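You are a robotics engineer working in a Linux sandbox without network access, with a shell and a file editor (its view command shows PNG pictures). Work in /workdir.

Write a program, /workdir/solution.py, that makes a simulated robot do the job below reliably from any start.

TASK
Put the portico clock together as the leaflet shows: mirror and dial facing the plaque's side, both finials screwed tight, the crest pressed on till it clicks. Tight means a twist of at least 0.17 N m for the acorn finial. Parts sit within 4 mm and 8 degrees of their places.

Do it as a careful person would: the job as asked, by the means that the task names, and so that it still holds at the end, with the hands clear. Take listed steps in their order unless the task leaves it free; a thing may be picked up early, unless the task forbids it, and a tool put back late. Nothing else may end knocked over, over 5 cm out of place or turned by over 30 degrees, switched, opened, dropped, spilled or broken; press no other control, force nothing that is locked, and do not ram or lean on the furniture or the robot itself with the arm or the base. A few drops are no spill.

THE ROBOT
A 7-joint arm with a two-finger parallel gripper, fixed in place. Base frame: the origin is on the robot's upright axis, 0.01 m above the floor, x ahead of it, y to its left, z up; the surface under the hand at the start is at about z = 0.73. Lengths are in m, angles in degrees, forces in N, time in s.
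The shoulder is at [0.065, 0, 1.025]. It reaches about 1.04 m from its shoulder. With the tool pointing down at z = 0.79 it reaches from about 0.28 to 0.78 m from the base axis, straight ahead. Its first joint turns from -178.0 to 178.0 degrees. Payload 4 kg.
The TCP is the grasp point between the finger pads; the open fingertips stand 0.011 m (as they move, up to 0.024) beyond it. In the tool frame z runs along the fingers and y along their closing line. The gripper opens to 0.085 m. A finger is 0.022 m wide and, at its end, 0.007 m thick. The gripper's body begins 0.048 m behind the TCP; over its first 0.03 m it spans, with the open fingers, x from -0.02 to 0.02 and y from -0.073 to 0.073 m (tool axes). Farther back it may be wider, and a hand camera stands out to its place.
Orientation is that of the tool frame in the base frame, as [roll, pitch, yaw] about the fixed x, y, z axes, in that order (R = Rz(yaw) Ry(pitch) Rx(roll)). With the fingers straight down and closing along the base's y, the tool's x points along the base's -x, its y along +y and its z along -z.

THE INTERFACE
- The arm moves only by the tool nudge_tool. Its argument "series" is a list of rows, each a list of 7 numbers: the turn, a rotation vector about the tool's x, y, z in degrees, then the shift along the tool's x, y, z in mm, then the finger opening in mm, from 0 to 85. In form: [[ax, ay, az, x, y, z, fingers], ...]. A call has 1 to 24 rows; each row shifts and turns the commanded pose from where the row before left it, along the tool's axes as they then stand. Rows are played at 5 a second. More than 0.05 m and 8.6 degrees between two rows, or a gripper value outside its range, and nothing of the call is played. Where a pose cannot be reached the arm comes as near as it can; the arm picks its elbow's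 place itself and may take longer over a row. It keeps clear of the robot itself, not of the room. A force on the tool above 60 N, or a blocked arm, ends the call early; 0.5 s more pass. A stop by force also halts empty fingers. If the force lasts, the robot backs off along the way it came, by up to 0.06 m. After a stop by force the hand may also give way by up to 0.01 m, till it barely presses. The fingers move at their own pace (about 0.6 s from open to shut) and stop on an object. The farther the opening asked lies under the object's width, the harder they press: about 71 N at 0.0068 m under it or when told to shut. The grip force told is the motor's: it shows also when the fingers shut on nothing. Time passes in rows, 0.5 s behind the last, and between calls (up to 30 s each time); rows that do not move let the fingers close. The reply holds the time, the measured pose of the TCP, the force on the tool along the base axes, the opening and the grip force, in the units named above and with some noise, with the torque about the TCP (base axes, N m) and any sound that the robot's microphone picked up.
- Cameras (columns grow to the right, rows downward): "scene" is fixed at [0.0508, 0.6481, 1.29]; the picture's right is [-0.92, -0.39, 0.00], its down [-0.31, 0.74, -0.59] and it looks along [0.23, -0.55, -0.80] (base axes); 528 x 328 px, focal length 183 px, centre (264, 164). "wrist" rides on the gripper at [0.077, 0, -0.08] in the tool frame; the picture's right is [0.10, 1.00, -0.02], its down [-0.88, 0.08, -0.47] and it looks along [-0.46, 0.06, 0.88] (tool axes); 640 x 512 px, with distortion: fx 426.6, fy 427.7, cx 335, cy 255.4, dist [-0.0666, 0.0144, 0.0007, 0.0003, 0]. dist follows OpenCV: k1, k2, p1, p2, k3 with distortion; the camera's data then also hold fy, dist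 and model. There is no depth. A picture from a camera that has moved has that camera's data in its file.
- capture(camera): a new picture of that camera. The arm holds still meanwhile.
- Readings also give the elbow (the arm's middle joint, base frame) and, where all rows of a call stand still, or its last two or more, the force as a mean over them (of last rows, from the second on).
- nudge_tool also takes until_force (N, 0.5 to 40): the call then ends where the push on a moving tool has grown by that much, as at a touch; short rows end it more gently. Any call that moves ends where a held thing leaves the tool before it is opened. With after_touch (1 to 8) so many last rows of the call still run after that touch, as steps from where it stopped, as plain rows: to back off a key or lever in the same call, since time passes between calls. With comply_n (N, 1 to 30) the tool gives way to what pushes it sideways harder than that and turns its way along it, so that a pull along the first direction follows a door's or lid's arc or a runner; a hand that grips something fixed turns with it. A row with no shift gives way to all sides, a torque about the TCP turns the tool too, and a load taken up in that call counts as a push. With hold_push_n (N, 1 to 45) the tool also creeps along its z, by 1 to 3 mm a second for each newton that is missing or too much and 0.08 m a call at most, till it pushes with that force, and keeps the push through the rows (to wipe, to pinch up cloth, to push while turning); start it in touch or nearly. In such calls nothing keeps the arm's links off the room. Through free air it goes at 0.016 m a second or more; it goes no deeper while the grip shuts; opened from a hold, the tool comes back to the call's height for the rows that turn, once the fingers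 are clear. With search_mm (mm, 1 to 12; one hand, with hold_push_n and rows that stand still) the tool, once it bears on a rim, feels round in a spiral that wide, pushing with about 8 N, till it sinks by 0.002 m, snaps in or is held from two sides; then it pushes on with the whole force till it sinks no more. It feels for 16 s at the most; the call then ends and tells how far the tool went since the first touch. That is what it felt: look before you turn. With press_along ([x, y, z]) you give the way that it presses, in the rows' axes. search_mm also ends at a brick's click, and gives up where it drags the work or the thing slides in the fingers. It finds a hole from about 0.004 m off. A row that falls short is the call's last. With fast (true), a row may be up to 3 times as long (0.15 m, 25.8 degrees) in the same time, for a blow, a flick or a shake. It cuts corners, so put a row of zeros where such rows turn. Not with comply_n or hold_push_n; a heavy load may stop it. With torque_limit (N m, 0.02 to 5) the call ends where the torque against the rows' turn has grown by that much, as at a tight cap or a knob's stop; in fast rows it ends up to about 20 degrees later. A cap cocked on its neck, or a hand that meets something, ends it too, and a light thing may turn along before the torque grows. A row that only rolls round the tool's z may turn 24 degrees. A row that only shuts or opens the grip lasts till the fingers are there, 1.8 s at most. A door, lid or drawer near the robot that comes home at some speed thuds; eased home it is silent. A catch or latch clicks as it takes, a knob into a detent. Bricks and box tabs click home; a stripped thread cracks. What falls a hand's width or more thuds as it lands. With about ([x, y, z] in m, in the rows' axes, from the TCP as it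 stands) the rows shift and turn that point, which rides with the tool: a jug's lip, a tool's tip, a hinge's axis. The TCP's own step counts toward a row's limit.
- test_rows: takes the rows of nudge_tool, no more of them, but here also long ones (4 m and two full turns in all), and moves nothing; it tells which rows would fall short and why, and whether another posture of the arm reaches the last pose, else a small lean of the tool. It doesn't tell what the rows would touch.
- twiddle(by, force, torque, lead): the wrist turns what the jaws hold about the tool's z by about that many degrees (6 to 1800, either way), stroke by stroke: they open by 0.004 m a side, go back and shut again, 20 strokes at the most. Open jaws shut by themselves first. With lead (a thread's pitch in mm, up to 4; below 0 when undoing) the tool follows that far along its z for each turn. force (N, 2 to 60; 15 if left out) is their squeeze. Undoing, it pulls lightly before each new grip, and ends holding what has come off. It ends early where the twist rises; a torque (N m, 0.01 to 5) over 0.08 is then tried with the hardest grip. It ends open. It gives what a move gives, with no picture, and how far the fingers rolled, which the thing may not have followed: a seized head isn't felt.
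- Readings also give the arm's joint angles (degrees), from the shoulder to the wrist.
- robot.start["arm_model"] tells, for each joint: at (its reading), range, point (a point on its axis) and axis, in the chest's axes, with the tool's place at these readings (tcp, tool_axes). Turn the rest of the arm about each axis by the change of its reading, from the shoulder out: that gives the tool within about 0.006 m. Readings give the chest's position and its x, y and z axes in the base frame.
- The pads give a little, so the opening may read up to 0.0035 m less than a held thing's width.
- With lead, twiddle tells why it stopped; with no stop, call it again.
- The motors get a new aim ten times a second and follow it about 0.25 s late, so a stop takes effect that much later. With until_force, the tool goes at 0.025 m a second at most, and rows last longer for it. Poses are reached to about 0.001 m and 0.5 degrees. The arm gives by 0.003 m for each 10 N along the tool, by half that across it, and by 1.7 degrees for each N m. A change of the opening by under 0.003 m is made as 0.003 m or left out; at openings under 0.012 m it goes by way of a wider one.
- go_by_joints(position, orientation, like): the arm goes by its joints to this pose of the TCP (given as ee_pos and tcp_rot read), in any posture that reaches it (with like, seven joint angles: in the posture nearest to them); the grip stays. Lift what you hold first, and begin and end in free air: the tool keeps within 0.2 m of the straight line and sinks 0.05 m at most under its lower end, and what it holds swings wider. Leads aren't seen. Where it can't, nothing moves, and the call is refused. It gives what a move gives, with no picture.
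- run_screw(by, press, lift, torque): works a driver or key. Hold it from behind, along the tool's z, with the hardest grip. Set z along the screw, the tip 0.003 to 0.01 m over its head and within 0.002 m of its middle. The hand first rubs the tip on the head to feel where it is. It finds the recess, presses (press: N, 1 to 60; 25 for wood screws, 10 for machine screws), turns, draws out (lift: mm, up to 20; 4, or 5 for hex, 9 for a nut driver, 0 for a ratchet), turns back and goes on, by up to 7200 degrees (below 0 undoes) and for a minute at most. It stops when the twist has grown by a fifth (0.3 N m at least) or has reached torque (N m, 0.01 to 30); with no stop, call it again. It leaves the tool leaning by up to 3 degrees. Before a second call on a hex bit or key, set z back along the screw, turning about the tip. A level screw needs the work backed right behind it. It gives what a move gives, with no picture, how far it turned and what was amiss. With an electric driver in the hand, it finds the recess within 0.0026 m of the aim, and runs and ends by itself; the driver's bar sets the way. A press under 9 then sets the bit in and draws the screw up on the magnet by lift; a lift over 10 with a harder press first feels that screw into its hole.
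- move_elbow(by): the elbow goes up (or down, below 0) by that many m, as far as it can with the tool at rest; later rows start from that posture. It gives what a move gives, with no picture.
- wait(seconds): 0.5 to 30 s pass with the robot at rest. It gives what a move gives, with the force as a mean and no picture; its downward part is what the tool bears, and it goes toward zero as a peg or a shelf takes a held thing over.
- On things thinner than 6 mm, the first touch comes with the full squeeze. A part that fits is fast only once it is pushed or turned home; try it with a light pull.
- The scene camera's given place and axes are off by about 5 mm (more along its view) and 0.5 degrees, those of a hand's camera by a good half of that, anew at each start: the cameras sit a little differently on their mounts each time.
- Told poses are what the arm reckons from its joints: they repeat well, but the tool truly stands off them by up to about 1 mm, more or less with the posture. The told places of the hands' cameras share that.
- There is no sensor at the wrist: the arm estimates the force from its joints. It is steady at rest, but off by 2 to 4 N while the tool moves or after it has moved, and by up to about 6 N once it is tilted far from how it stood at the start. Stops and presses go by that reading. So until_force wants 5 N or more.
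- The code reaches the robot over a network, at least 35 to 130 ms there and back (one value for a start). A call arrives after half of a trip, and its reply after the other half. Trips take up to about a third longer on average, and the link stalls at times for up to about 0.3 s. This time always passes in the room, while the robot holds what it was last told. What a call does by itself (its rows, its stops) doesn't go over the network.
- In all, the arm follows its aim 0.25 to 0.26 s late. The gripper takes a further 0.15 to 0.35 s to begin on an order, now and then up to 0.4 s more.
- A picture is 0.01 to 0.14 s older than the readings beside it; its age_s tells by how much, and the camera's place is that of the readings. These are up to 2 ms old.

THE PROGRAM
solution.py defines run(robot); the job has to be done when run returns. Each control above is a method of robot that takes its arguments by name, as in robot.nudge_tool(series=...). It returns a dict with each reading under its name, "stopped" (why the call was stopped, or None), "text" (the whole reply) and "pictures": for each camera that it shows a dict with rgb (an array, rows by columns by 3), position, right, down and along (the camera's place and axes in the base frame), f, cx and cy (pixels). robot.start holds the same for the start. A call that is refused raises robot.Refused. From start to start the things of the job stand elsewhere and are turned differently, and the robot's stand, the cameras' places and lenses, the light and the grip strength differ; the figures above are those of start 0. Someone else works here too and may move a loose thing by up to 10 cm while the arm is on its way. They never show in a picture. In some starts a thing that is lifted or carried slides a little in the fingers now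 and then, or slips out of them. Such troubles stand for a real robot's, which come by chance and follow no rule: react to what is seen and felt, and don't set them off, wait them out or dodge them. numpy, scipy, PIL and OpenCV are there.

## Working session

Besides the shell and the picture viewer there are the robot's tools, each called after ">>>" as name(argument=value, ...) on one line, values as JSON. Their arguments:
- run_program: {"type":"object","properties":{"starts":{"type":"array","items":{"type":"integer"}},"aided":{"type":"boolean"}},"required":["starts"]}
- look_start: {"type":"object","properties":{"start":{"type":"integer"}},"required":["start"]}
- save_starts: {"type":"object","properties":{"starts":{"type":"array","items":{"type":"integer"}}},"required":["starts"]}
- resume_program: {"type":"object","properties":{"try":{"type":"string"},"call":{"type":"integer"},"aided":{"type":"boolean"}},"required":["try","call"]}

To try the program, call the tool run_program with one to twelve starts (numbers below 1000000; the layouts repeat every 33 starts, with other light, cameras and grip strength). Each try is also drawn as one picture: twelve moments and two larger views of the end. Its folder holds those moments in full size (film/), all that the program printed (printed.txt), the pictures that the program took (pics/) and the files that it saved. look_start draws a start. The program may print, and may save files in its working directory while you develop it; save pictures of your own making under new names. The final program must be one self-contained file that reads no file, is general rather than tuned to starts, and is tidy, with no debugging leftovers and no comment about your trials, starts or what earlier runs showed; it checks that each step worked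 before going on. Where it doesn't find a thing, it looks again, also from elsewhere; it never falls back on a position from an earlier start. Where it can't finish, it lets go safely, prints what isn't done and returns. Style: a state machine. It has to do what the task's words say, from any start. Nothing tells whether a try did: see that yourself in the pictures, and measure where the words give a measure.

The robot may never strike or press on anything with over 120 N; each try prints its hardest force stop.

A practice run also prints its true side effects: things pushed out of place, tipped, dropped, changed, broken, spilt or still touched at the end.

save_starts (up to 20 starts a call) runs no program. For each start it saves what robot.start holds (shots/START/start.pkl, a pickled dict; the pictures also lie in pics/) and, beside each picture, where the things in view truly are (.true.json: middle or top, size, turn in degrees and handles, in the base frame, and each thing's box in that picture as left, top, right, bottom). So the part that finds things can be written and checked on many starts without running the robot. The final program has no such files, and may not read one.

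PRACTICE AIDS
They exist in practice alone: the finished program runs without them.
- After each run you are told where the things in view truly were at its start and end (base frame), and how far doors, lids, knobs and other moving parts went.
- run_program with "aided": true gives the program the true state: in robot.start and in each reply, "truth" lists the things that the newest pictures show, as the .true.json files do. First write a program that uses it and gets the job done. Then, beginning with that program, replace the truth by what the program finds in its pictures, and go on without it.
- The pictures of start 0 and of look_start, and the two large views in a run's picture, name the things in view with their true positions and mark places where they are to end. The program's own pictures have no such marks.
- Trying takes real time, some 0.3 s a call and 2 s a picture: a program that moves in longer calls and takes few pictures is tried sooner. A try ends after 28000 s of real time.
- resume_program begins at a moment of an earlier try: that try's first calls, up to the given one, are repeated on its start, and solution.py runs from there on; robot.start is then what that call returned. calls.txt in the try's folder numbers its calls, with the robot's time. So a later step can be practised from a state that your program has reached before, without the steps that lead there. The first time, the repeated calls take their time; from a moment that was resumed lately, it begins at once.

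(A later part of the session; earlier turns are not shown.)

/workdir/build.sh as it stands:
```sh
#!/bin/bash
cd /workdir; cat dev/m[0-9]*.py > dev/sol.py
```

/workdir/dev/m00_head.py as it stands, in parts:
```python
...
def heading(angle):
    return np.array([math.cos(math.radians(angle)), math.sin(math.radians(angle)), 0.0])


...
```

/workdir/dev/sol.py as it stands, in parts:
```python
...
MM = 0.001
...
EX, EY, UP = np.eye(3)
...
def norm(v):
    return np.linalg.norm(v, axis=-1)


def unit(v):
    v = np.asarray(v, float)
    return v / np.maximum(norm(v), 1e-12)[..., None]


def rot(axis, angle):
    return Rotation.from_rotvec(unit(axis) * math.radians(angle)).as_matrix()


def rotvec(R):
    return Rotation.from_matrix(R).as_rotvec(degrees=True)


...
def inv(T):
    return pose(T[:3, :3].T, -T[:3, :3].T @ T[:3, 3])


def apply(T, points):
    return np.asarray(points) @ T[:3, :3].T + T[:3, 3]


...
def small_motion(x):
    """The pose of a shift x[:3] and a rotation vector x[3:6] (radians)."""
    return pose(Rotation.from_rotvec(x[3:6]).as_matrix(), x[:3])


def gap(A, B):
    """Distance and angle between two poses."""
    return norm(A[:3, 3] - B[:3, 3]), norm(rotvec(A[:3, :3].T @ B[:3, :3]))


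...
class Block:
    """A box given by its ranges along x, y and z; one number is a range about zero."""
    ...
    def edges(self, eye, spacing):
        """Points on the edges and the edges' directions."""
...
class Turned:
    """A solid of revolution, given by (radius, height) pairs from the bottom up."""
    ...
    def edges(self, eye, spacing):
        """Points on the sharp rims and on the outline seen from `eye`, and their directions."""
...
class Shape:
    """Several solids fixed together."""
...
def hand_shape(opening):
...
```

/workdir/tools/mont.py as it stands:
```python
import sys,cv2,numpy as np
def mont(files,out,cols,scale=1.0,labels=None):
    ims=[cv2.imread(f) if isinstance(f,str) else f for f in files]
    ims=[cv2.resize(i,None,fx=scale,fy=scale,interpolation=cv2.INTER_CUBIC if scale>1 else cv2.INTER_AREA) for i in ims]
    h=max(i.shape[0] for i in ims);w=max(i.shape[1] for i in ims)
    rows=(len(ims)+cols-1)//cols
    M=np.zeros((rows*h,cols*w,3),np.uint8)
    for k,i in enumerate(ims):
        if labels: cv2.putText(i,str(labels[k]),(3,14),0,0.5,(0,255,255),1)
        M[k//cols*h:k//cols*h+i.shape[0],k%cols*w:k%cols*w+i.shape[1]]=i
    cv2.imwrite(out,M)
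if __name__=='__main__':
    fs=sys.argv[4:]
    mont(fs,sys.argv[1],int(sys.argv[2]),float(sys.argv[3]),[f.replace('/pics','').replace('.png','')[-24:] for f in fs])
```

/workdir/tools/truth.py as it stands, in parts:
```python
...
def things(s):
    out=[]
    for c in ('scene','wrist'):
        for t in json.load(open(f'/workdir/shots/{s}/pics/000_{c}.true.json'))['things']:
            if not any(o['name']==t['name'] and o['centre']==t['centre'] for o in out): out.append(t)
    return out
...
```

>>> run_program(starts=[3,4,24], aided=true)

```text
start 3: the program ran to its end; ended at 461 s after 238 calls; force stops 0; side effects: none; picture: runs/007_start3/film.png
truly, at the start (base frame, m): clock plinth middle [0.397, 0.434, 0.824], turned 48.0 degrees; round column base middle [0.513, 0.184, 0.755], turned 180.0 degrees; alabaster column middle [-0.017, 0.559, 0.785], turned -92.0 degrees; square capital middle [0.408, 0.141, 0.755], turned 86.0 degrees; round column base middle [0.194, 0.466, 0.755], turned -132.0 degrees; alabaster column middle [0.331, 0.185, 0.785], turned -35.0 degrees; square capital middle [0.104, 0.502, 0.755], turned -94.0 degrees; clock bridge middle [0.189, 0.309, 0.774], turned 131.0 degrees; clock mirror middle [0.228, 0.644, 0.812], turned 146.0 degrees; blue urn middle [0.16, 0.731, 0.774], turned -164.0 degrees; clock drum middle [0.578, 0.048, 0.797], turned 174.0 degrees; acorn finial middle [0.069, 0.65, 0.758], turned -35.0 degrees; acorn finial middle [0.482, 0.252, 0.758], turned 70.0 degrees; pine cone crest middle [0.579, 0.287, 0.772], turned 36.0 degrees; movement holder middle [0.619, 0.302, 0.762], turned -18.0 degrees; bridge rest middle [0.212, 0.305, 0.754], turned -54.0 degrees
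truly, at the end (base frame, m): clock plinth middle [0.397, 0.434, 0.824], turned 48.0 degrees; round column base middle [0.513, 0.184, 0.755], turned 180.0 degrees; alabaster column middle [-0.017, 0.559, 0.785], turned -92.0 degrees; square capital middle [0.408, 0.141, 0.755], turned 86.0 degrees; round column base middle [0.194, 0.466, 0.755], turned -132.0 degrees; alabaster column middle [0.331, 0.185, 0.785], turned -35.0 degrees; square capital middle [0.068, 0.579, 0.755], turned -96.0 degrees; clock bridge middle [0.189, 0.309, 0.774], turned 131.0 degrees; clock mirror middle [0.228, 0.644, 0.812], turned 146.0 degrees; blue urn middle [0.16, 0.731, 0.774], turned -164.0 degrees; clock drum middle [0.578, 0.048, 0.797], turned 174.0 degrees; acorn finial middle [0.069, 0.65, 0.758], turned -35.0 degrees; acorn finial middle [0.482, 0.252, 0.758], turned 70.0 degrees; mirror holder middle [0.258, 0.623, 0.764], turned -34.0 degrees; bridge rest middle [0.212, 0.305, 0.754], turned -54.0 degrees

start 4: the program ran to its end; ended at 444 s after 202 calls; force stops 0; side effects: none; picture: runs/007_start4/film.png
truly, at the start (base frame, m): clock plinth middle [0.613, 0.271, 0.824], turned -59.0 degrees; round column base middle [0.355, 0.481, 0.745], turned 75.0 degrees; alabaster column middle [0.264, 0.581, 0.779], turned 73.0 degrees; square capital middle [0.573, -0.054, 0.745], turned 37.0 degrees; round column base middle [0.349, 0.404, 0.745], turned -159.0 degrees; alabaster column middle [0.761, 0.061, 0.779], turned -24.0 degrees; square capital middle [0.616, -0.136, 0.745], turned -178.0 degrees; clock bridge middle [0.434, 0.272, 0.759], turned 119.0 degrees; clock mirror middle [0.433, 0.529, 0.81], turned -43.0 degrees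; blue urn middle [0.392, 0.451, 0.749], turned 154.0 degrees; clock drum middle [0.716, -0.098, 0.809], turned -149.0 degrees; acorn finial middle [0.574, 0.504, 0.748], turned 166.0 degrees; acorn finial middle [0.344, 0.261, 0.748], turned 70.0 degrees; pine cone crest middle [0.634, -0.064, 0.748], turned 161.0 degrees; bridge rest middle [0.435, 0.175, 0.744], turned -62.0 degrees; movement holder middle [0.701, -0.011, 0.753], turned -60.0 degrees
truly, at the end (base frame, m): clock plinth middle [0.613, 0.271, 0.824], turned -59.0 degrees; round column base middle [0.355, 0.481, 0.745], turned 75.0 degrees; alabaster column middle [0.264, 0.581, 0.779], turned 73.0 degrees; square capital middle [0.573, -0.054, 0.745], turned 37.0 degrees; round column base middle [0.349, 0.404, 0.745], turned -159.0 degrees; alabaster column middle [0.761, 0.061, 0.779], turned -24.0 degrees; square capital middle [0.616, -0.136, 0.745], turned -178.0 degrees; clock bridge middle [0.434, 0.272, 0.759], turned 119.0 degrees; clock mirror middle [0.433, 0.529, 0.81], turned -43.0 degrees; blue urn middle [0.392, 0.451, 0.749], turned 154.0 degrees; clock drum middle [0.716, -0.098, 0.809], turned -149.0 degrees; acorn finial middle [0.574, 0.504, 0.748], turned 166.0 degrees; pine cone crest middle [0.634, -0.064, 0.748], turned 161.0 degrees; mirror holder middle [0.45, 0.494, 0.756], turned -42.0 degrees

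start 24: the program ran to its end; ended at 435 s after 208 calls; force stops 0; side effects: none; picture: runs/007_start24/film.png
truly, at the start (base frame, m): clock plinth middle [0.513, 0.346, 0.818], turned -162.0 degrees; round column base middle [0.257, 0.435, 0.745], turned -47.0 degrees; alabaster column middle [0.205, 0.492, 0.776], turned -48.0 degrees; square capital middle [0.328, 0.408, 0.745], turned 55.0 degrees; round column base middle [0.646, 0.001, 0.745], turned 97.0 degrees; alabaster column middle [0.509, 0.131, 0.776], turned 98.0 degrees; square capital middle [0.574, 0.144, 0.745], turned -166.0 degrees; clock bridge middle [0.367, 0.243, 0.764], turned -57.0 degrees; clock mirror middle [0.338, 0.596, 0.805], turned 125.0 degrees; blue urn middle [0.171, 0.55, 0.765], turned -72.0 degrees; clock drum middle [0.663, -0.093, 0.789], turned -42.0 degrees; acorn finial middle [0.257, 0.589, 0.747], turned -17.0 degrees; acorn finial middle [0.742, 0.003, 0.747], turned 24.0 degrees; pine cone crest middle [0.706, 0.071, 0.747], turned 3.0 degrees; movement holder middle [0.742, 0.159, 0.751], turned -36.0 degrees; bridge rest middle [0.38, 0.245, 0.744], turned -48.0 degrees
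truly, at the end (base frame, m): clock plinth middle [0.513, 0.346, 0.818], turned -162.0 degrees; round column base middle [0.257, 0.435, 0.745], turned -47.0 degrees; alabaster column middle [0.205, 0.492, 0.776], turned -48.0 degrees; square capital middle [0.328, 0.408, 0.745], turned 55.0 degrees; alabaster column middle [0.509, 0.131, 0.776], turned 98.0 degrees; square capital middle [0.574, 0.144, 0.745], turned -166.0 degrees; clock bridge middle [0.367, 0.243, 0.764], turned -57.0 degrees; clock mirror middle [0.338, 0.596, 0.805], turned 125.0 degrees; blue urn middle [0.171, 0.55, 0.765], turned -72.0 degrees; acorn finial middle [0.257, 0.589, 0.747], turned -17.0 degrees; pine cone crest middle [0.706, 0.071, 0.747], turned 3.0 degrees; mirror holder middle [0.376, 0.574, 0.754], turned -55.0 degrees
```

```bash
cd /workdir; for s in 3 4 24; do grep -c LOOK runs/007_start$s/log.txt; grep -c go_by runs/007_start$s/log.txt; tail -2 runs/007_start$s/log.txt | head -1; grep -h -i -B2 'trouble\|refused' runs/007_start$s/log.txt | cut -c1-420 | head -8; done; sed -n 1,12p runs/007_start4/log.txt;  sed -n 60,85p runs/007_start4/log.txt
```

```text
81
40
  #226 nudge1  t460.7/289 p[-0.0073,0.5765,0.8858] F[1.23,0.8,1.11] w85.0/0 q[95,60,-5,41,4,97,-1] 
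LOOK clock plinth 28 -60 180 [ 105.   66.    0.   81.   61.   96. -147.]
  #101 nudge7  t185.9/124 p[0.4761,0.2671,1.188] F[-2.0,-3.2,-4.5] w85.0/0 q[-3,36,-3,77,112,-106,-39] 
  REFUSED go_by_joints it found no way there; nothing moved
TROUBLE go_by_joints was refused: it found no way there; nothing moved
LOOK clock plinth 28 -60 160 [ 107.   62.    0.   92.   64.   90. -133.]
  REFUSED go_by_joints it found no way there; nothing moved
TROUBLE go_by_joints was refused: it found no way there; nothing moved
LOOK clock plinth 28 -60 200 [ 103.   69.    0.   71.   58.  101. -159.]
47
23
  #199 nudge2  t444.2/269 p[0.2441,0.5397,0.8736] F[-1.3,1.4,0.0] w85.3/0 q[69,33,0,99,-7,28,4] 
LOOK clock bridge 28 -60 180 [  98.   71.    0.   93.   57.   89. -166.]
  #115 nudge9  t241.0/154 p[0.3714,0.1221,1.1882] F[2.2,3.7,-5.1] w85.3/0 q[-29,19,-2,107,120,-110,-45] 
  REFUSED go_by_joints it found no way there; nothing moved
TROUBLE go_by_joints was refused: it found no way there; nothing moved
LOOK clock bridge 28 -60 160 [ 101.   68.    0.  102.   61.   83. -153.]
  REFUSED go_by_joints it found no way there; nothing moved
TROUBLE go_by_joints was refused: it found no way there; nothing moved
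50
20
  #205 nudge1  t435.4/268 p[0.1761,0.555,0.8496] F[-1.01,1.42,-0.56] w85.2/0 q[71,58,-11,52,4,86,-4] 
  #135 capture v38
LOOK mirror holder 25 0 -90 [ 99.  60.   0. 133. -59. -78. -91.]
  REFUSED go_by_joints it found no way there; nothing moved
TROUBLE go_by_joints was refused: it found no way there; nothing moved
--
LOOK alabaster column 28 -60 90 [117.  50.   0. 126. -90. -59.  87.]
  #173 nudge3  t368.0/229 p[0.2376,0.444,0.9881] F[-1.0,1.9,-0.5] w85.2/0 q[51,21,11,110,-58,58,-56] 
  REFUSED go_by_joints it found no way there; nothing moved
  #1 nudge3  t1.2/1 p[0.48,-0.0008,1.071] F[0.6,1.5,-0.4] w85.3/0 q[-39,25,-60,83,22,84,139] 
  #2 nudge1  t2.0/1 p[0.4797,-0.0004,1.0705] F[-0.04,1.98,-0.39] w85.3/0 q[-39,25,-60,83,22,84,139] 
  #3 capture v0
  #4 nudge4  t3.5/3 p[0.4492,0.1575,1.0695] F[0.0,0.0,-0.1] w85.3/0 q[-18,27,-64,83,24,85,137] 
  #5 nudge1  t4.4/3 p[0.4493,0.1572,1.0695] F[0.19,0.18,0.03] w85.3/0 q[-19,27,-64,83,24,85,137] 
  #6 capture v1
  #7 nudge5  t6.3/5 p[0.3569,0.2975,1.0697] F[0.4,-1.0,-0.4] w85.3/0 q[3,28,-68,83,26,86,135] 
  #8 nudge1  t7.1/6 p[0.3571,0.2972,1.0695] F[0.4,-0.99,-0.43] w85.3/0 q[3,28,-68,83,26,86,135] 
  #9 capture v2
  #10 nudge5  t8.8/7 p[0.2176,0.3899,1.07] F[-0.4,-0.5,-0.3] w85.3/0 q[25,30,-71,83,28,87,133] 
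  #11 nudge1  t9.6/8 p[0.2179,0.3898,1.0696] F[-0.38,-0.37,-0.08] w85.3/0 q[24,30,-72,83,28,87,133] 
  #12 capture v3
  #53 nudge4  t78.0/55 p[0.6385,-0.1949,0.971] F[2.2,2.8,-3.6] w85.3/0 q[-40,62,15,69,97,-103,-45] 
  #54 go_by  t89.8/62 p[0.6837,-0.0089,0.9709] F[-0.5,-1.8,0.0] w85.3/0 q[20,44,1,70,46,71,-34] 
  #55 nudge3  t91.0/63 p[0.6839,-0.0091,0.8901] F[-1.5,-2.3,1.5] w85.3/0 q[20,50,3,74,47,64,-42] 
  #56 capture v16
LOOK clock drum 89 0 180 [-11.  35.   0.  85.  -9.  41.  12.]
  #57 nudge9  t93.8/65 p[0.6705,-0.0901,0.9254] F[2.3,0.9,-0.8] w85.3/0 q[-25,37,-22,84,12,42,-4] 
  #58 nudge1  t94.6/66 p[0.6705,-0.09,0.925] F[2.25,0.99,-0.8] w85.3/0 q[-25,37,-22,84,12,42,-4] 
  #59 capture v17
LOOK pine cone crest 25 0 0 [ -2.  41.   0. 132. 169.  40.   8.]
  #60 nudge24  t100.2/70 p[0.6345,-0.1148,0.9527] F[2.9,1.3,-2.8] w85.3/0 q[-7,25,-4,121,134,22,15] 
  #61 nudge5  t101.9/71 p[0.5913,-0.0616,0.9253] F[1.9,0.1,-1.9] w85.3/0 q[-8,23,-7,128,151,19,28] 
  #62 nudge4  t103.3/72 p[0.5904,-0.0613,0.816] F[3.7,0.7,-1.3] w85.3/0 q[-12,42,-12,132,161,42,20] 
  #63 capture v18
LOOK pine cone crest 28 -60 0 [19. 51.  0. 90. 56. 56. 55.]
  #64 nudge14  t107.1/75 p[0.6159,-0.0295,0.8985] F[-0.8,-0.5,-0.4] w85.3/0 q[17,43,-4,89,54,64,62] 
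  #65 nudge3  t108.3/75 p[0.6162,-0.0297,0.8179] F[0.5,-2.2,0.7] w85.3/0 q[18,51,-2,90,57,57,54] 
  #66 capture v19
LOOK pine cone crest 89 0 180 [-10.  36.   0. 109. -22.  16.  26.]
  #67 nudge24  t113.9/79 p[0.5804,-0.0424,0.8463] F[0.8,0.8,-2.1] w85.3/0 q[-13,34,-9,105,2,26,14] 
  #68 nudge3  t115.1/80 p[0.5887,-0.0584,0.8583] F[-0.4,1.9,-1.0] w85.3/0 q[-16,32,-9,107,-3,22,9] 
  #69 nudge2  t116.2/81 p[0.5881,-0.0585,0.8143] F[1.1,1.4,-1.1] w85.3/0 q[-16,37,-8,109,-3,15,9] 
  #70 capture v20
LOOK movement holder 28 60 180 [-48.  79.   0.  63. -67.  95. 146.]
  #71 nudge20  t121.0/84 p[0.6031,-0.1723,0.895] F[2.3,4.1,-4.9] w85.3/0 q[-72,85,-62,68,-14,70,112] 
  #72 go_by  t124.4/86 p[0.6034,-0.1723,0.8949] F[3.7,3.2,-4.2] w85.3/0 q[-49,69,-2,69,-66,96,141] 
  #73 nudge4  t125.8/86 p[0.6033,-0.172,0.8031] F[3.9,2.7,-3.6] w85.3/0 q[-49,80,-3,63,-65,94,145] 
```

```bash
cd /workdir; cat > dev/m30_camera.py <<'E'
# ------------------------------------------------------------------------------------------------
# The wrist camera
# ------------------------------------------------------------------------------------------------
def told_pose(picture):
    u, _, vt = np.linalg.svd(np.array([picture["right"], picture["down"], picture["along"]]).T)
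    return pose(u @ vt, picture["position"])


def solve(residuals, spread, softness, rounds=4):
    """Robust least squares from zero; `spread` is how far each unknown is expected to stray.

    Returns the unknowns and their covariance."""
    spread = np.asarray(spread, float)
    x, free = np.zeros(len(spread)), np.flatnonzero(spread)
    covariance = np.zeros((len(x), len(x)))
    for _ in range(rounds):
        r = residuals(x)
        J = np.array([(residuals(x + step) - r) / 1e-6 for step in np.eye(len(x))[free] * 1e-6])
        weighted = J / (1 + (r / softness) ** 2) ** 2
        inverse = np.linalg.inv(weighted @ J.T + np.diag(spread[free] ** -2))
        x[free] -= inverse @ (weighted @ r + x[free] / spread[free] ** 2)
        covariance[np.ix_(free, free)] = inverse
    return x, covariance


class Camera:
    """The lens, and how the camera truly sits on the hand."""

    def __init__(self, picture, tool):
        self.focal = np.array([picture["f"], picture.get("fy", picture["f"])])
        self.centre = np.array([picture["cx"], picture["cy"]]) - 0.5
        self.dist = np.array(picture.get("dist", np.zeros(5)), float)
        self.size = np.array(picture["rgb"].shape[1::-1])
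        self.told_mount = inv(tool) @ told_pose(picture)
        self.error = np.eye(4)

    @property
    def mount(self):
        return self.told_mount @ self.error

    def pixels(self, points):
        """Pixels of points given in the camera's axes."""
        x, y = np.moveaxis(points[..., :2] / np.maximum(points[..., 2:], 0.01), -1, 0)
        k1, k2, p1, p2, k3 = self.dist
        r2 = np.minimum(x * x + y * y, 2)
        radial = 1 + r2 * (k1 + r2 * (k2 + r2 * k3))
        return np.stack([x * radial + 2 * p1 * x * y + p2 * (r2 + 2 * x * x),
                         y * radial + 2 * p2 * x * y + p1 * (r2 + 2 * y * y)], -1) * self.focal + self.centre

    def rays(self, pixels):
        plane = cv2.undistortPoints(((pixels - self.centre) / self.focal)[:, None], np.eye(3), self.dist)
        return unit(np.c_[plane[:, 0], np.ones(len(plane))])

    def shows(self, pixels, margin=3):
        return ((pixels > margin) & (pixels < self.size - 1 - margin)).all(-1)

    def calibrate(self, views):
        """Find the mount's error from features that two pictures share."""
        pairs = []
        for a, b in itertools.combinations(views, 2):
            (rays_a, looks_a), (rays_b, looks_b) = a.features, b.features
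            if min(len(rays_a), len(rays_b)) < 2 or gap(a.told, b.told)[0] < 0.03:
                continue
            unlike = 1 - looks_a @ looks_b.T
            best, (first, second) = unlike.argmin(1), np.partition(unlike, 1, axis=1)[:, :2].T
            sure = (unlike.argmin(0)[best] == np.arange(len(best))) & (first < np.minimum(0.15, 0.65 * second))
            pairs += [((a.told, b.told), (rays_a[i], rays_b[best[i]])) for i in np.flatnonzero(sure)[:60]]
        if len(pairs) < 30:
            return
        told, rays = (np.array(column) for column in zip(*pairs))

        def misses(x):
            T = told @ (self.error @ small_motion(x))
            sight = np.einsum("nkij,nkj->nki", T[..., :3, :3], rays)
            normal = np.cross(sight, np.diff(T[..., :3, 3], axis=1))
            return self.focal[0] * (normal[:, 0] * sight[:, 1]).sum(1) / norm(norm(normal))

        for softness in (8, 3, 1.5, 0.8):
            self.error = self.error @ small_motion(solve(misses, [3 * MM] * 3 + [0.006] * 3, softness)[0])


class View:
    """A picture of the wrist camera, with the state of the hand."""

    def __init__(self, picture, camera, opening):
        self.camera, self.opening = camera, opening
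        self.rgb = np.asarray(picture["rgb"], np.uint8)
        self.told = told_pose(picture)
        self.tool = self.told @ inv(camera.told_mount)
        self.fingers = Shape(*hand_shape(opening).solids[:6])

    @property
    def pose(self):
        return self.told @ self.camera.error

    @property
    def eye(self):
        return self.pose[:3, 3]

    def project(self, points):
        return self.camera.pixels(apply(inv(self.pose), points))

    @functools.cached_property
    def finger_mask(self):
        mask = np.zeros(self.rgb.shape[:2], np.uint8)
        for block in self.fingers.solids:
            corners = np.array(list(itertools.product(*zip(block.low, block.high))))
            pixels = self.project(apply(self.tool, corners))
            cv2.fillConvexPoly(mask, cv2.convexHull(pixels.round().astype(np.int32)), 1)
        return cv2.dilate(mask, np.ones((21, 21), np.uint8)) > 0

    @functools.cached_property
    def features(self):
        grey = cv2.cvtColor(self.rgb, cv2.COLOR_RGB2GRAY)
        spots, looks = cv2.SIFT_create(1200, contrastThreshold=0.015).detectAndCompute(
            grey, np.uint8(~self.finger_mask))
        if not spots:
            return np.zeros((0, 3)), np.zeros((0, 128))
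        order = np.argsort([-spot.response for spot in spots])
        pixels = np.array([spot.pt for spot in spots])[order] - 0.25
        return self.camera.rays(pixels), unit(looks[order]).astype(np.float32)


def sample(image, pixels):
    """The image's values at pixels given as a two-dimensional array of (column, row)."""
    return cv2.remap(image, pixels.astype(np.float32), None, cv2.INTER_LINEAR,
                     borderMode=cv2.BORDER_REPLICATE)


E
./build.sh
cat > tools/off.py <<'E'
"""offline helpers"""
import sys,glob,pickle,re,os
sys.path[:0]=['/workdir/dev','/workdir/tools']
from sol import *
from mont import mont
np.set_printoptions(precision=2,suppress=True,linewidth=200)
SH={'clock plinth':'plinth','round column base':'base','alabaster column':'column','square capital':'capital','clock bridge':'bridge','clock mirror':'mirror','blue urn':'urn','clock drum':'drum','acorn finial':'finial','pine cone crest':'crest','mirror holder':'mirror holder','bridge rest':'bridge rest','movement holder':'movement holder','leaflet':'leaflet'}
def load(run,lazy=False):
    d=f'/workdir/runs/{run}';recs=[]
    with open(d+'/views.pk','rb') as f:
        while True:
            try: recs.append(pickle.load(f))
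            except EOFError: break
    fs=sorted(glob.glob(d+'/pics/*_wrist.png'),key=lambda f:int(os.path.basename(f).split('_')[0]))[-len(recs):]
    views=[];cam=None
    for (n,p,r,tr),f in zip(recs,fs):
        p['rgb']=cv2.imread(f)[...,::-1].copy()
        T=pose(Rotation.from_euler('xyz',r['tcp_rot'],degrees=True).as_matrix(),r['ee_pos'])
        cam=cam or Camera(p,T)
        v=View(p,cam,r['grip_width']);v.truth=tr;v.call=n;v.reading=r;v.file=f;views.append(v)
    return cam,views
def looks(run):
    out={};cur=None
    for l in open(f'/workdir/runs/{run}/log.txt'):
        if l.startswith('LOOK'): cur=SH[re.match(r'LOOK ([a-z ]+) \d',l)[1]]
        m=re.search(r'capture v(\d+)',l)
        if m: out.setdefault(cur,[]).append(int(m[1]))
    return out
def show(E): return np.r_[E[:3,3]*1e3,rotvec(E[:3,:3])]
E
python3 -c "
import sys;sys.path.insert(0,'tools')
from off import *
import time
for s in (3,4,24):
    cam,V=load(f'007_start{s}')
    for sub in (V[:11],V[11::2],V[12::2],V):
        cam.error=np.eye(4);t=time.time();cam.calibrate(sub);print(s,len(sub),show(cam.error),time.time()-t)
    np.save(f'runs/007_start{s}/err.npy',cam.error)
    print(looks(f'007_start{s}'))
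"
```

```text
3 11 [-1.91 -3.47  0.8   0.22 -0.16 -0.19] 1.0510666370391846
3 25 [-2.29 -3.47  0.94  0.26 -0.12 -0.12] 2.413961410522461
3 25 [-2.29 -3.44  0.83  0.25 -0.13 -0.14] 2.4102070331573486
3 61 [-2.14 -3.53  0.98  0.24 -0.14 -0.13] 3.3126156330108643Traceback (most recent call last):
  File "<string>", line 10, in <module>
    print(looks(f'007_start{s}'))
          ~~~~~^^^^^^^^^^^^^^^^^
  File "/workdir/tools/off.py", line 25, in looks
    if l.startswith('LOOK'): cur=SH[re.match(r'LOOK ([a-z ]+) \d',l)[1]]
                                    ~~~~~~~~~~~~~~~~~~~~~~~~~~~~~~~~^^^
TypeError: 'NoneType' object is not subscriptable
```

```bash
cd /workdir; grep -h "^\['" runs/007_start*/log.txt | cut -c250-; sed -i "s/cur=SH\[re.match(r'LOOK (\[a-z \]+) \\\\d',l)\[1\]\]/cur=SH.get(re.match(r'LOOK (.+?) \\\\d',l)[1],'other')/" tools/off.py; python3 -c "
import sys;sys.path.insert(0,'tools')
from off import *
import time
for s in (3,4,24):
    cam,V=load(f'007_start{s}')
    for sub in (V[:11],V):
        cam.error=np.eye(4);t=time.time();cam.calibrate(sub);print(s,len(sub),show(cam.error),time.time()-t)
    np.save(f'runs/007_start{s}/err.npy',cam.error)
    print({k:len(v) for k,v in looks(f'007_start{s}').items()})
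    print({t['name']:t for v in V for t in v.truth if t['name'] not in SH or t['name']=='leaflet'}.values())
"
```

```text
ment holder', 'bridge rest', 'mirror holder', 'old beige book', 'leaflet']
ment holder', 'bridge rest', 'mirror holder', 'old beige book', 'old teal book', 'leaflet', 'grey salt-glazed jar']
ge rest', 'movement holder', 'mirror holder', 'old beige book', 'leaflet']
3 11 [-1.91 -3.47  0.8   0.22 -0.16 -0.19] 0.9530465602874756
3 61 [-2.14 -3.53  0.98  0.24 -0.14 -0.13] 7.597641468048096
{None: 11, 'drum': 5, 'other': 4, 'base': 4, 'movement holder': 3, 'crest': 5, 'plinth': 4, 'bridge rest': 1, 'bridge': 4, 'mirror holder': 3, 'mirror': 3, 'urn': 1, 'capital': 5, 'finial': 3, 'column': 5}
dict_values([{'name': 'old beige book', 'centre': [0.237, 0.978, 0.798], 'size': [0.166, 0.121, 0.028], 'yaw': -4.0, 'tilt': 0, 'foot_top_z': [0.784, 0.812]}, {'name': 'old teal book', 'centre': [0.234, 0.978, 0.766], 'size': [0.199, 0.138, 0.036], 'yaw': -9.0, 'tilt': 0, 'foot_top_z': [0.748, 0.784]}, {'name': 'leaflet', 'centre': [0.507, 0.665, 0.89], 'size': [0.45, 0.206, 0.284], 'yaw': -44.0, 'tilt': 0, 'foot_top_z': [0.748, 1.032]}, {'name': 'grey salt-glazed jar', 'centre': [0.963, 0.317, 0.838], 'size': [0.114, 0.112, 0.181], 'yaw': -39.0, 'tilt': 0, 'foot_top_z': [0.748, 0.929]}])
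4 11 [ 2.11  2.23  0.97 -0.16  0.02 -0.05] 1.0124049186706543
4 56 [ 1.85  2.41  1.14 -0.17  0.04 -0.02] 8.036616325378418
{None: 11, 'capital': 3, 'drum': 4, 'crest': 3, 'movement holder': 4, 'bridge rest': 3, 'plinth': 4, 'bridge': 5, 'finial': 1, 'mirror holder': 4, 'urn': 3, 'mirror': 4, 'base': 2, 'other': 1, 'column': 4}
dict_values([{'name': 'old beige book', 'centre': [0.603, 0.827, 0.784], 'size': [0.189, 0.12, 0.029], 'yaw': -51.0, 'tilt': 0, 'foot_top_z': [0.77, 0.799]}, {'name': 'leaflet', 'centre': [0.802, 0.425, 0.874], 'size': [0.434, 0.199, 0.274], 'yaw': -59.0, 'tilt': 0, 'foot_top_z': [0.737, 1.011]}, {'name': 'old teal book', 'centre': [0.601, 0.83, 0.753], 'size': [0.186, 0.123, 0.033], 'yaw': -56.0, 'tilt': 0, 'foot_top_z': [0.737, 0.77]}])
24 11 [-0.77  3.8  -0.97  0.25 -0.1   0.28] 0.6682562828063965
24 59 [-1.44  1.97 -0.48  0.12 -0.05  0.29] 4.771668195724487
{None: 11, 'drum': 4, 'base': 3, 'crest': 4, 'movement holder': 3, 'capital': 3, 'bridge rest': 3, 'bridge': 4, 'plinth': 4, 'mirror holder': 4, 'mirror': 4, 'other': 1, 'finial': 1, 'column': 5, 'urn': 5}
dict_values([{'name': 'old beige book', 'centre': [0.477, 0.921, 0.785], 'size': [0.186, 0.122, 0.03], 'yaw': -12.0, 'tilt': 0, 'foot_top_z': [0.769, 0.8]}, {'name': 'leaflet', 'centre': [0.813, 0.47, 0.871], 'size': [0.426, 0.195, 0.269], 'yaw': -57.0, 'tilt': 0, 'foot_top_z': [0.737, 1.006]}, {'name': 'old teal book', 'centre': [0.474, 0.921, 0.753], 'size': [0.189, 0.129, 0.032], 'yaw': -17.0, 'tilt': 0, 'foot_top_z': [0.737, 0.769]}])
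```

```bash
cd /workdir; cat > dev/m22_parts.py <<'E'
SHAPES = {}


@dataclass(eq=False)
class Thing:
    """A part or a holder, where it is believed to be."""

    kind: str
    pose: np.ndarray
    scale: float

    @property
    def shape(self):
        return SHAPES[self.kind]

    @property
    def middle(self):
        return self.placed(self.shape.middle)

    @property
    def radius(self):
        return self.shape.radius * self.scale

    @property
    def cloud(self):
        return self.placed(self.shape.cloud)

    def at(self, T):
        return Thing(self.kind, T, self.scale)

    def placed(self, points):
        return apply(self.pose, np.asarray(points) * self.scale)

    def local(self, points):
        return apply(inv(self.pose), points) / self.scale

    def distance(self, points):
        return self.shape.distance(self.local(points)) * self.scale

    def hides(self, points, eye):
        near = norm(np.cross(unit(points - eye), self.middle - eye)) < self.radius
        if near.any():
            near[near] = self.shape.hides(self.local(points[near]), self.local(eye))
        return near


E
cat > dev/m34_fit.py <<'E'
# ------------------------------------------------------------------------------------------------
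# Fitting shapes to the edges in pictures
# ------------------------------------------------------------------------------------------------
def in_sight(points, view, others):
    """Which of the points the picture shows, past the fingers and the other things."""
    back = inv(view.tool)
    seen = view.camera.shows(view.project(points))
    seen &= ~view.fingers.hides(apply(back, points), apply(back, view.eye))
    for other in others:
        seen &= ~other.hides(points, view.eye)
    return seen


class Outline:
    """A thing's edges in one view, and the picture's edges found across them."""

    def __init__(self, thing, view, others, reach):
        self.view = view
        per_pixel = norm(view.eye - thing.middle) / view.camera.focal[0]
        points, directions = thing.shape.edges(thing.local(view.eye), 4 * per_pixel)
        seen = in_sight(thing.placed(points), view, others)
        self.points, directions = points[seen], directions[seen]
        self.pixels = view.project(thing.placed(self.points))
        along = unit(view.project(thing.placed(self.points + 0.1 * MM * directions)) - self.pixels)
        self.normals = along[:, ::-1] * [1, -1]
        if seen.any():
            self.find_edges(along, reach)

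    def find_edges(self, along, reach):
        steps = np.arange(-reach - 2, reach + 3.0)
        lines = self.pixels[:, None] + steps[:, None] * self.normals[:, None]
        image = np.float32(self.view.rgb)
        profile = np.mean([sample(image, lines + t * along[:, None]) for t in (-1.5, -0.5, 0.5, 1.5)], 0)
        change = norm(profile[:, 2:] - profile[:, :-2])
        before, here, after = change[:, :-2], change[:, 1:-1], change[:, 2:]
        self.offsets = steps[2:-2] + 0.5 * (before - after) / np.minimum(before - 2 * here + after, -1e-3)
        contrast = here / (norm(profile[:, 2:-2]) + 60)
        self.strength = np.clip((contrast - 0.03) / 0.12, 0, 1.5) * ((here >= before) & (here > after))

    def shifts(self, thing):
        return ((self.view.project(thing.placed(self.points)) - self.pixels) * self.normals).sum(1)

    def match(self, thing, tolerance):
        """Pair each point with the picture's likeliest edge; return how well each is borne out."""
        nearness = np.exp(-0.5 * ((self.offsets - self.shifts(thing)[:, None]) / tolerance) ** 2)
        best = np.arange(len(nearness)), (self.strength * nearness).argmax(1)
        self.target, strength = self.offsets[best], np.minimum(self.strength[best], 1)
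        self.weight = np.sqrt(strength) * (nearness[best] > 0.02)
        return strength * nearness[best]

    def misses(self, thing):
        return (self.shifts(thing) - self.target) * self.weight


def outlines(thing, views, others, reach):
    found = [Outline(thing, view, others, reach) for view in views]
    return [outline for outline in found if len(outline.points)]


def varied(thing, x, axes=np.eye(3)):
    """The thing shifted by x[:3], turned by x[3:6] about its middle and grown by x[6]."""
    pivot = pose(axes, thing.middle)
    return Thing(thing.kind, pivot @ small_motion(x) @ inv(pivot) @ thing.pose, thing.scale * (1 + x[6]))


def fit(thing, views, others, spread, reach=8, axes=np.eye(3)):
    """Move the thing till its edges lie on the pictures'; also tell which share of them does."""
    found = []
    for span in (reach, reach // 2, 3) if reach > 7 else (reach, 3):
        found = outlines(thing, views, others, span)
        if not found:
            return thing, 0.0
        for tolerance in (span / 2, span / 3, span / 4):
            for outline in found:
                outline.match(thing, tolerance)

            def misses(x, start=thing):
                moved = varied(start, x, axes)
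                return np.concatenate([outline.misses(moved) for outline in found])

            thing = varied(thing, solve(misses, spread, 1.5 * tolerance, rounds=2)[0], axes)
    return thing, float(np.concatenate([outline.match(thing, 0.8) for outline in found]).mean())


E
./build.sh
cat >> tools/off.py <<'E'
def crop(v,things,size=420,centre=None,rad=None,gain=1.0,draw=True,others=()):
    c=things[0].middle if centre is None else centre; rad=rad or things[0].radius*1.15
    p=v.project(c); r=rad/apply(inv(v.pose),c)[2]*v.camera.focal[0]; k=size/2/r
    im=cv2.warpAffine(v.rgb[...,::-1],np.array([[k,0,size/2-k*p[0]],[0,k,size/2-k*p[1]]]),(size,size),flags=cv2.INTER_CUBIC)
    im=np.uint8(np.clip(255*(im/255.*gain)**0.8,0,255))
    for t in things if draw else ():
        pts=t.placed(t.shape.edges(t.local(v.eye),rad/40)[0]);pts=pts[in_sight(pts,v,[o for o in [*things,*others] if o is not t])]
        for q in (v.project(pts)-p)*k+size/2:
            if 0<=q[0]<size-1 and 0<=q[1]<size-1: im[int(q[1]):int(q[1])+2,int(q[0]):int(q[0])+2]=(255,255,0)
    return im
E
cat > tools/params.py <<'E'
from off import *
FRONT=rot(EX,90)
def hole(r,z,at=(0,0,0)): return Turned('dark',[(r,z),(0,z)],at)
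P={
'plinth':(dict(L=108,W=47,z0=5,z1=11,l=104,w=43,z2=28,rx=76,ry=0,rr=4,top=166,tz=163,tr=3,sy=18,sl=44,sw=7,sz=42,il=41,iw=4,uy=-15,ur=10,uz=40,uh=4.5,pl=30,p0=13,p1=26),
 lambda p:Shape(Block('dark',p.L,p.W,(p.z0,p.z1)),Block('dark',p.l,p.w,(p.z1,p.z2)),*[Turned('brass',[(p.rr,p.z2),(p.rr,p.tz),(p.tr,p.top),(0,p.top)],(s*p.rx,p.ry,0)) for s in(1,-1)],
  Block('brass',p.sl,(p.sy-p.sw,p.sy+p.sw),(p.z2,p.sz)),Block('dark',p.il,(p.sy-p.iw,p.sy+p.iw),(p.sz,p.sz)),Turned('brass',[(p.ur,p.z2),(p.ur,p.uz),(p.uh,p.uz)],(0,p.uy,0)),Block('brass',p.pl,(-p.w-.8,-p.w),(p.p0,p.p1)))),
'base':(dict(h=4.8,r0=17.5,z0=8,r1=15,z1=12,r2=12.5,z2=16),lambda p:Shape(Turned('brass',[(p.h,0),(p.r0,0),(p.r0,p.z0),(p.r1,p.z0),(p.r1,p.z1),(p.r2,p.z1),(p.r2,p.z2),(p.h,p.z2)]))),
'column':(dict(h=4.8,r=11.5,z=80),lambda p:Shape(Turned('white',[(p.h,0),(p.r,0),(p.r,p.z),(p.h,p.z)]))),
'capital':(dict(h=4.8,r0=12,z0=4,r1=14,z1=8,a=16.5,z2=16),lambda p:Shape(Turned('brass',[(p.h,0),(p.r0,0),(p.r0,p.z0),(p.r1,p.z0),(p.r1,p.z1)]),Block('brass',p.a,p.a,(p.z1,p.z2)),hole(p.h,p.z2))),
'bridge':(dict(l=96,w=26,z0=3,L=98,W=28,z1=14,rx=76,h=4.8,a=17,b=12,z2=27,ia=10.5,ib=6),lambda p:Shape(Block('brass',p.l,p.w,(0,p.z0)),Block('dark',p.L,p.W,(p.z0,p.z1)),hole(p.h,p.z1,(p.rx,0,0)),hole(p.h,p.z1,(-p.rx,0,0)),Block('brass',p.a,p.b,(p.z1,p.z2)),Block('dark',p.ia,p.ib,(p.z2,p.z2)))),
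'mirror':(dict(a=40,t=3,z=108),lambda p:Shape(Block('brown',p.a,p.t,(0,p.z)))),
'urn':(dict(r0=4,z0=12,r1=9,z1=15,r2=4.5,z2=20,r3=10.5,r4=13.2,r5=11.5,r6=6.5,z6=49,z7=57),lambda p:Shape(Turned('brass',[(0,0),(p.r0,0),(p.r0,p.z0),(p.r1,p.z0),(p.r1,p.z1),(p.r2,p.z2),(p.r3,27),(p.r4,36),(p.r5,43),(p.r6,p.z6),(1,p.z7)]))),
'drum':(dict(a=10,b=5.5,z0=12,A=17,B=12,z1=23,R=38,t=17,c=58,d=33,r=9,z=107,h=4.5),lambda p:Shape(Block('brass',p.a,p.b,(0,p.z0)),Block('brass',p.A,p.B,(p.z0,p.z1)),Turned('brass',[(0,-p.t),(p.R,-p.t),(p.R,p.t),(p.d,p.t)],(0,0,p.c),FRONT),Turned('brass',[(p.r,94),(p.r,p.z),(p.h,p.z)]))),
'finial':(dict(h=4.5,r0=12,z0=15,r1=7,z1=18,r2=9.3,z2=22,r3=8.5,r4=5.5,z=36),lambda p:Shape(Turned('brass',[(p.h,0),(p.r0,0),(p.r0,p.z0),(p.r1,p.z0),(p.r1,p.z1),(p.r2,p.z2),(p.r3,27),(p.r4,32),(0.5,p.z)]))),
'crest':(dict(r0=4,z0=11,r1=9,z1=14,r2=4.5,z2=17,r3=9,r4=11.3,r5=9.5,r6=5.5,z=44),lambda p:Shape(Turned('silver',[(0,0),(p.r0,0),(p.r0,p.z0),(p.r1,p.z0),(p.r1,p.z1),(p.r2,p.z1),(p.r2,p.z2),(p.r3,21),(p.r4,27),(p.r5,34),(p.r6,40),(0.5,p.z)]))),
'movement holder':(dict(L=100,W=40,z=16,x=42,a=18,b=14,z1=30,ia=10.5,ib=6,u=-62,r=11,z2=28,h=4.5),lambda p:Shape(Block('wood',p.L,p.W,(0,p.z)),Block('wood',(p.x-p.a,p.x+p.a),p.b,(p.z,p.z1)),Block('dark',(p.x-p.ia,p.x+p.ia),p.ib,(p.z1,p.z1)),Turned('wood',[(p.r,p.z),(p.r,p.z2),(p.h,p.z2)],(p.u,0,0)))),
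'mirror holder':(dict(L=100,W=35,z=16,x=-35,a=46,b=9,z1=36,ia=41,ib=4,u=65,r=11,z2=28,h=4.5),lambda p:Shape(Block('wood',p.L,p.W,(0,p.z)),Block('wood',(p.x-p.a,p.x+p.a),p.b,(p.z,p.z1)),Block('dark',(p.x-p.ia,p.x+p.ia),p.ib,(p.z1,p.z1)),Turned('wood',[(p.r,p.z),(p.r,p.z2),(p.h,p.z2)],(p.u,0,0)))),
'bridge rest':(dict(L=65,W=25,w=22,z=6,x0=50,x1=62,z1=14),lambda p:Shape(Block('wood',p.L,p.w,(0,p.z)),Block('wood',(p.x0,p.x1),p.W,(0,p.z1)),Block('wood',(-p.x1,-p.x0),p.W,(0,p.z1)))),
}
from types import SimpleNamespace as NS
for k,(d,f) in P.items(): SHAPES[k]=f(NS(**d))
def data(kind,starts=(3,4,24)):
    out=[]
    for s in starts:
        cam,V=load(f'007_start{s}');cam.error=np.load(f'/workdir/runs/007_start{s}/err.npy');vs=[V[i] for i in looks(f'007_start{s}')[kind]]
        pl=[t for v in V for t in v.truth if 'plinth' in t['name']][0];sc=(pl['size'][0]+pl['size'][2])/.382
        t=min([t for v in V for t in v.truth if SH.get(t['name'])==kind],key=lambda t:norm(vs[0].project(np.array(t['centre']))-cam.centre))
        if kind=='bridge rest': sc=t['size'][0]/.13
        c=np.array(t['centre']);vs+=[v for v in V if v not in vs and cam.shows(v.project(c),30) and not v.finger_mask[tuple(v.project(c).astype(int)[::-1])] and norm(v.eye-c)<1.4*norm(vs[0].eye-c)]
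        best=None
        for a in range(0,360,15) if t['tilt'] else [0]:
            R=rot(heading(a),t['tilt'])@rot(UP,t['yaw']);th=Thing(kind,pose(R,c-R@SHAPES[kind].middle*sc),sc)
            q=np.concatenate([o.match(th,2) for o in outlines(th,vs,[],6)]).mean()
            if not best or q>best[0]: best=q,th
        out.append([best[1],vs])
    return out
if __name__=='__main__':
    ims=[];n=int(sys.argv[1]);size=int(sys.argv[2])
    for kind in sys.argv[3:]:
        D=data(kind);c=[]
        for th,vs in D:
            th2,q=fit(th,vs,[],[.002]*2+[.0001]+[.02*(th.pose[2,2]<.999)]*2+[.02,0],6);print(kind,len(vs),round(q,2),(th2.middle-th.middle)*1e3)
            c+=[(abs(unit(v.eye-th.middle)@th.pose[:3,2])+norm(v.eye-th.middle)*2,crop(v,[th2],size,gain=1.3)) for v in vs]
        c.sort(key=lambda a:a[0]);ims+=[c[int(i)][1] for i in np.linspace(0,1,n)**2*(len(c)-1)+.5]
    mont(ims,'/workdir/view/a.png',n)
E
python3 tools/params.py 4 400 base capital urn finial crest
```

```text
base 5 0.31 [ 0.14 -0.03  0.18]
base 7 0.36 [-0.29 -0.55  1.28]
base 6 0.37 [-0.14  0.64  0.59]
capital 5 0.41 [-0.17 -0.38 -0.61]
capital 8 0.65 [-0.86 -0.24 -0.12]
capital 4 0.58 [-0.05 -0.21 -0.89]
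urn 2 0.47 [-4.79 -1.31  0.48]
urn 7 0.47 [ 0.81  0.92 -0.2 ]
urn 9 0.41 [0.18 0.44 0.19]
finial 3 0.38 [ 0.02  0.11 -0.37]
finial 1 0.51 [ 0.7  -1.52 -0.11]
finial 5 0.41 [-0.06  0.33  0.6 ]
crest 5 0.47 [-0.39  0.58 -0.32]
crest 8 0.51 [-0.91 -1.14  0.01]
crest 5 0.55 [-0.05  0.99  0.38]
```

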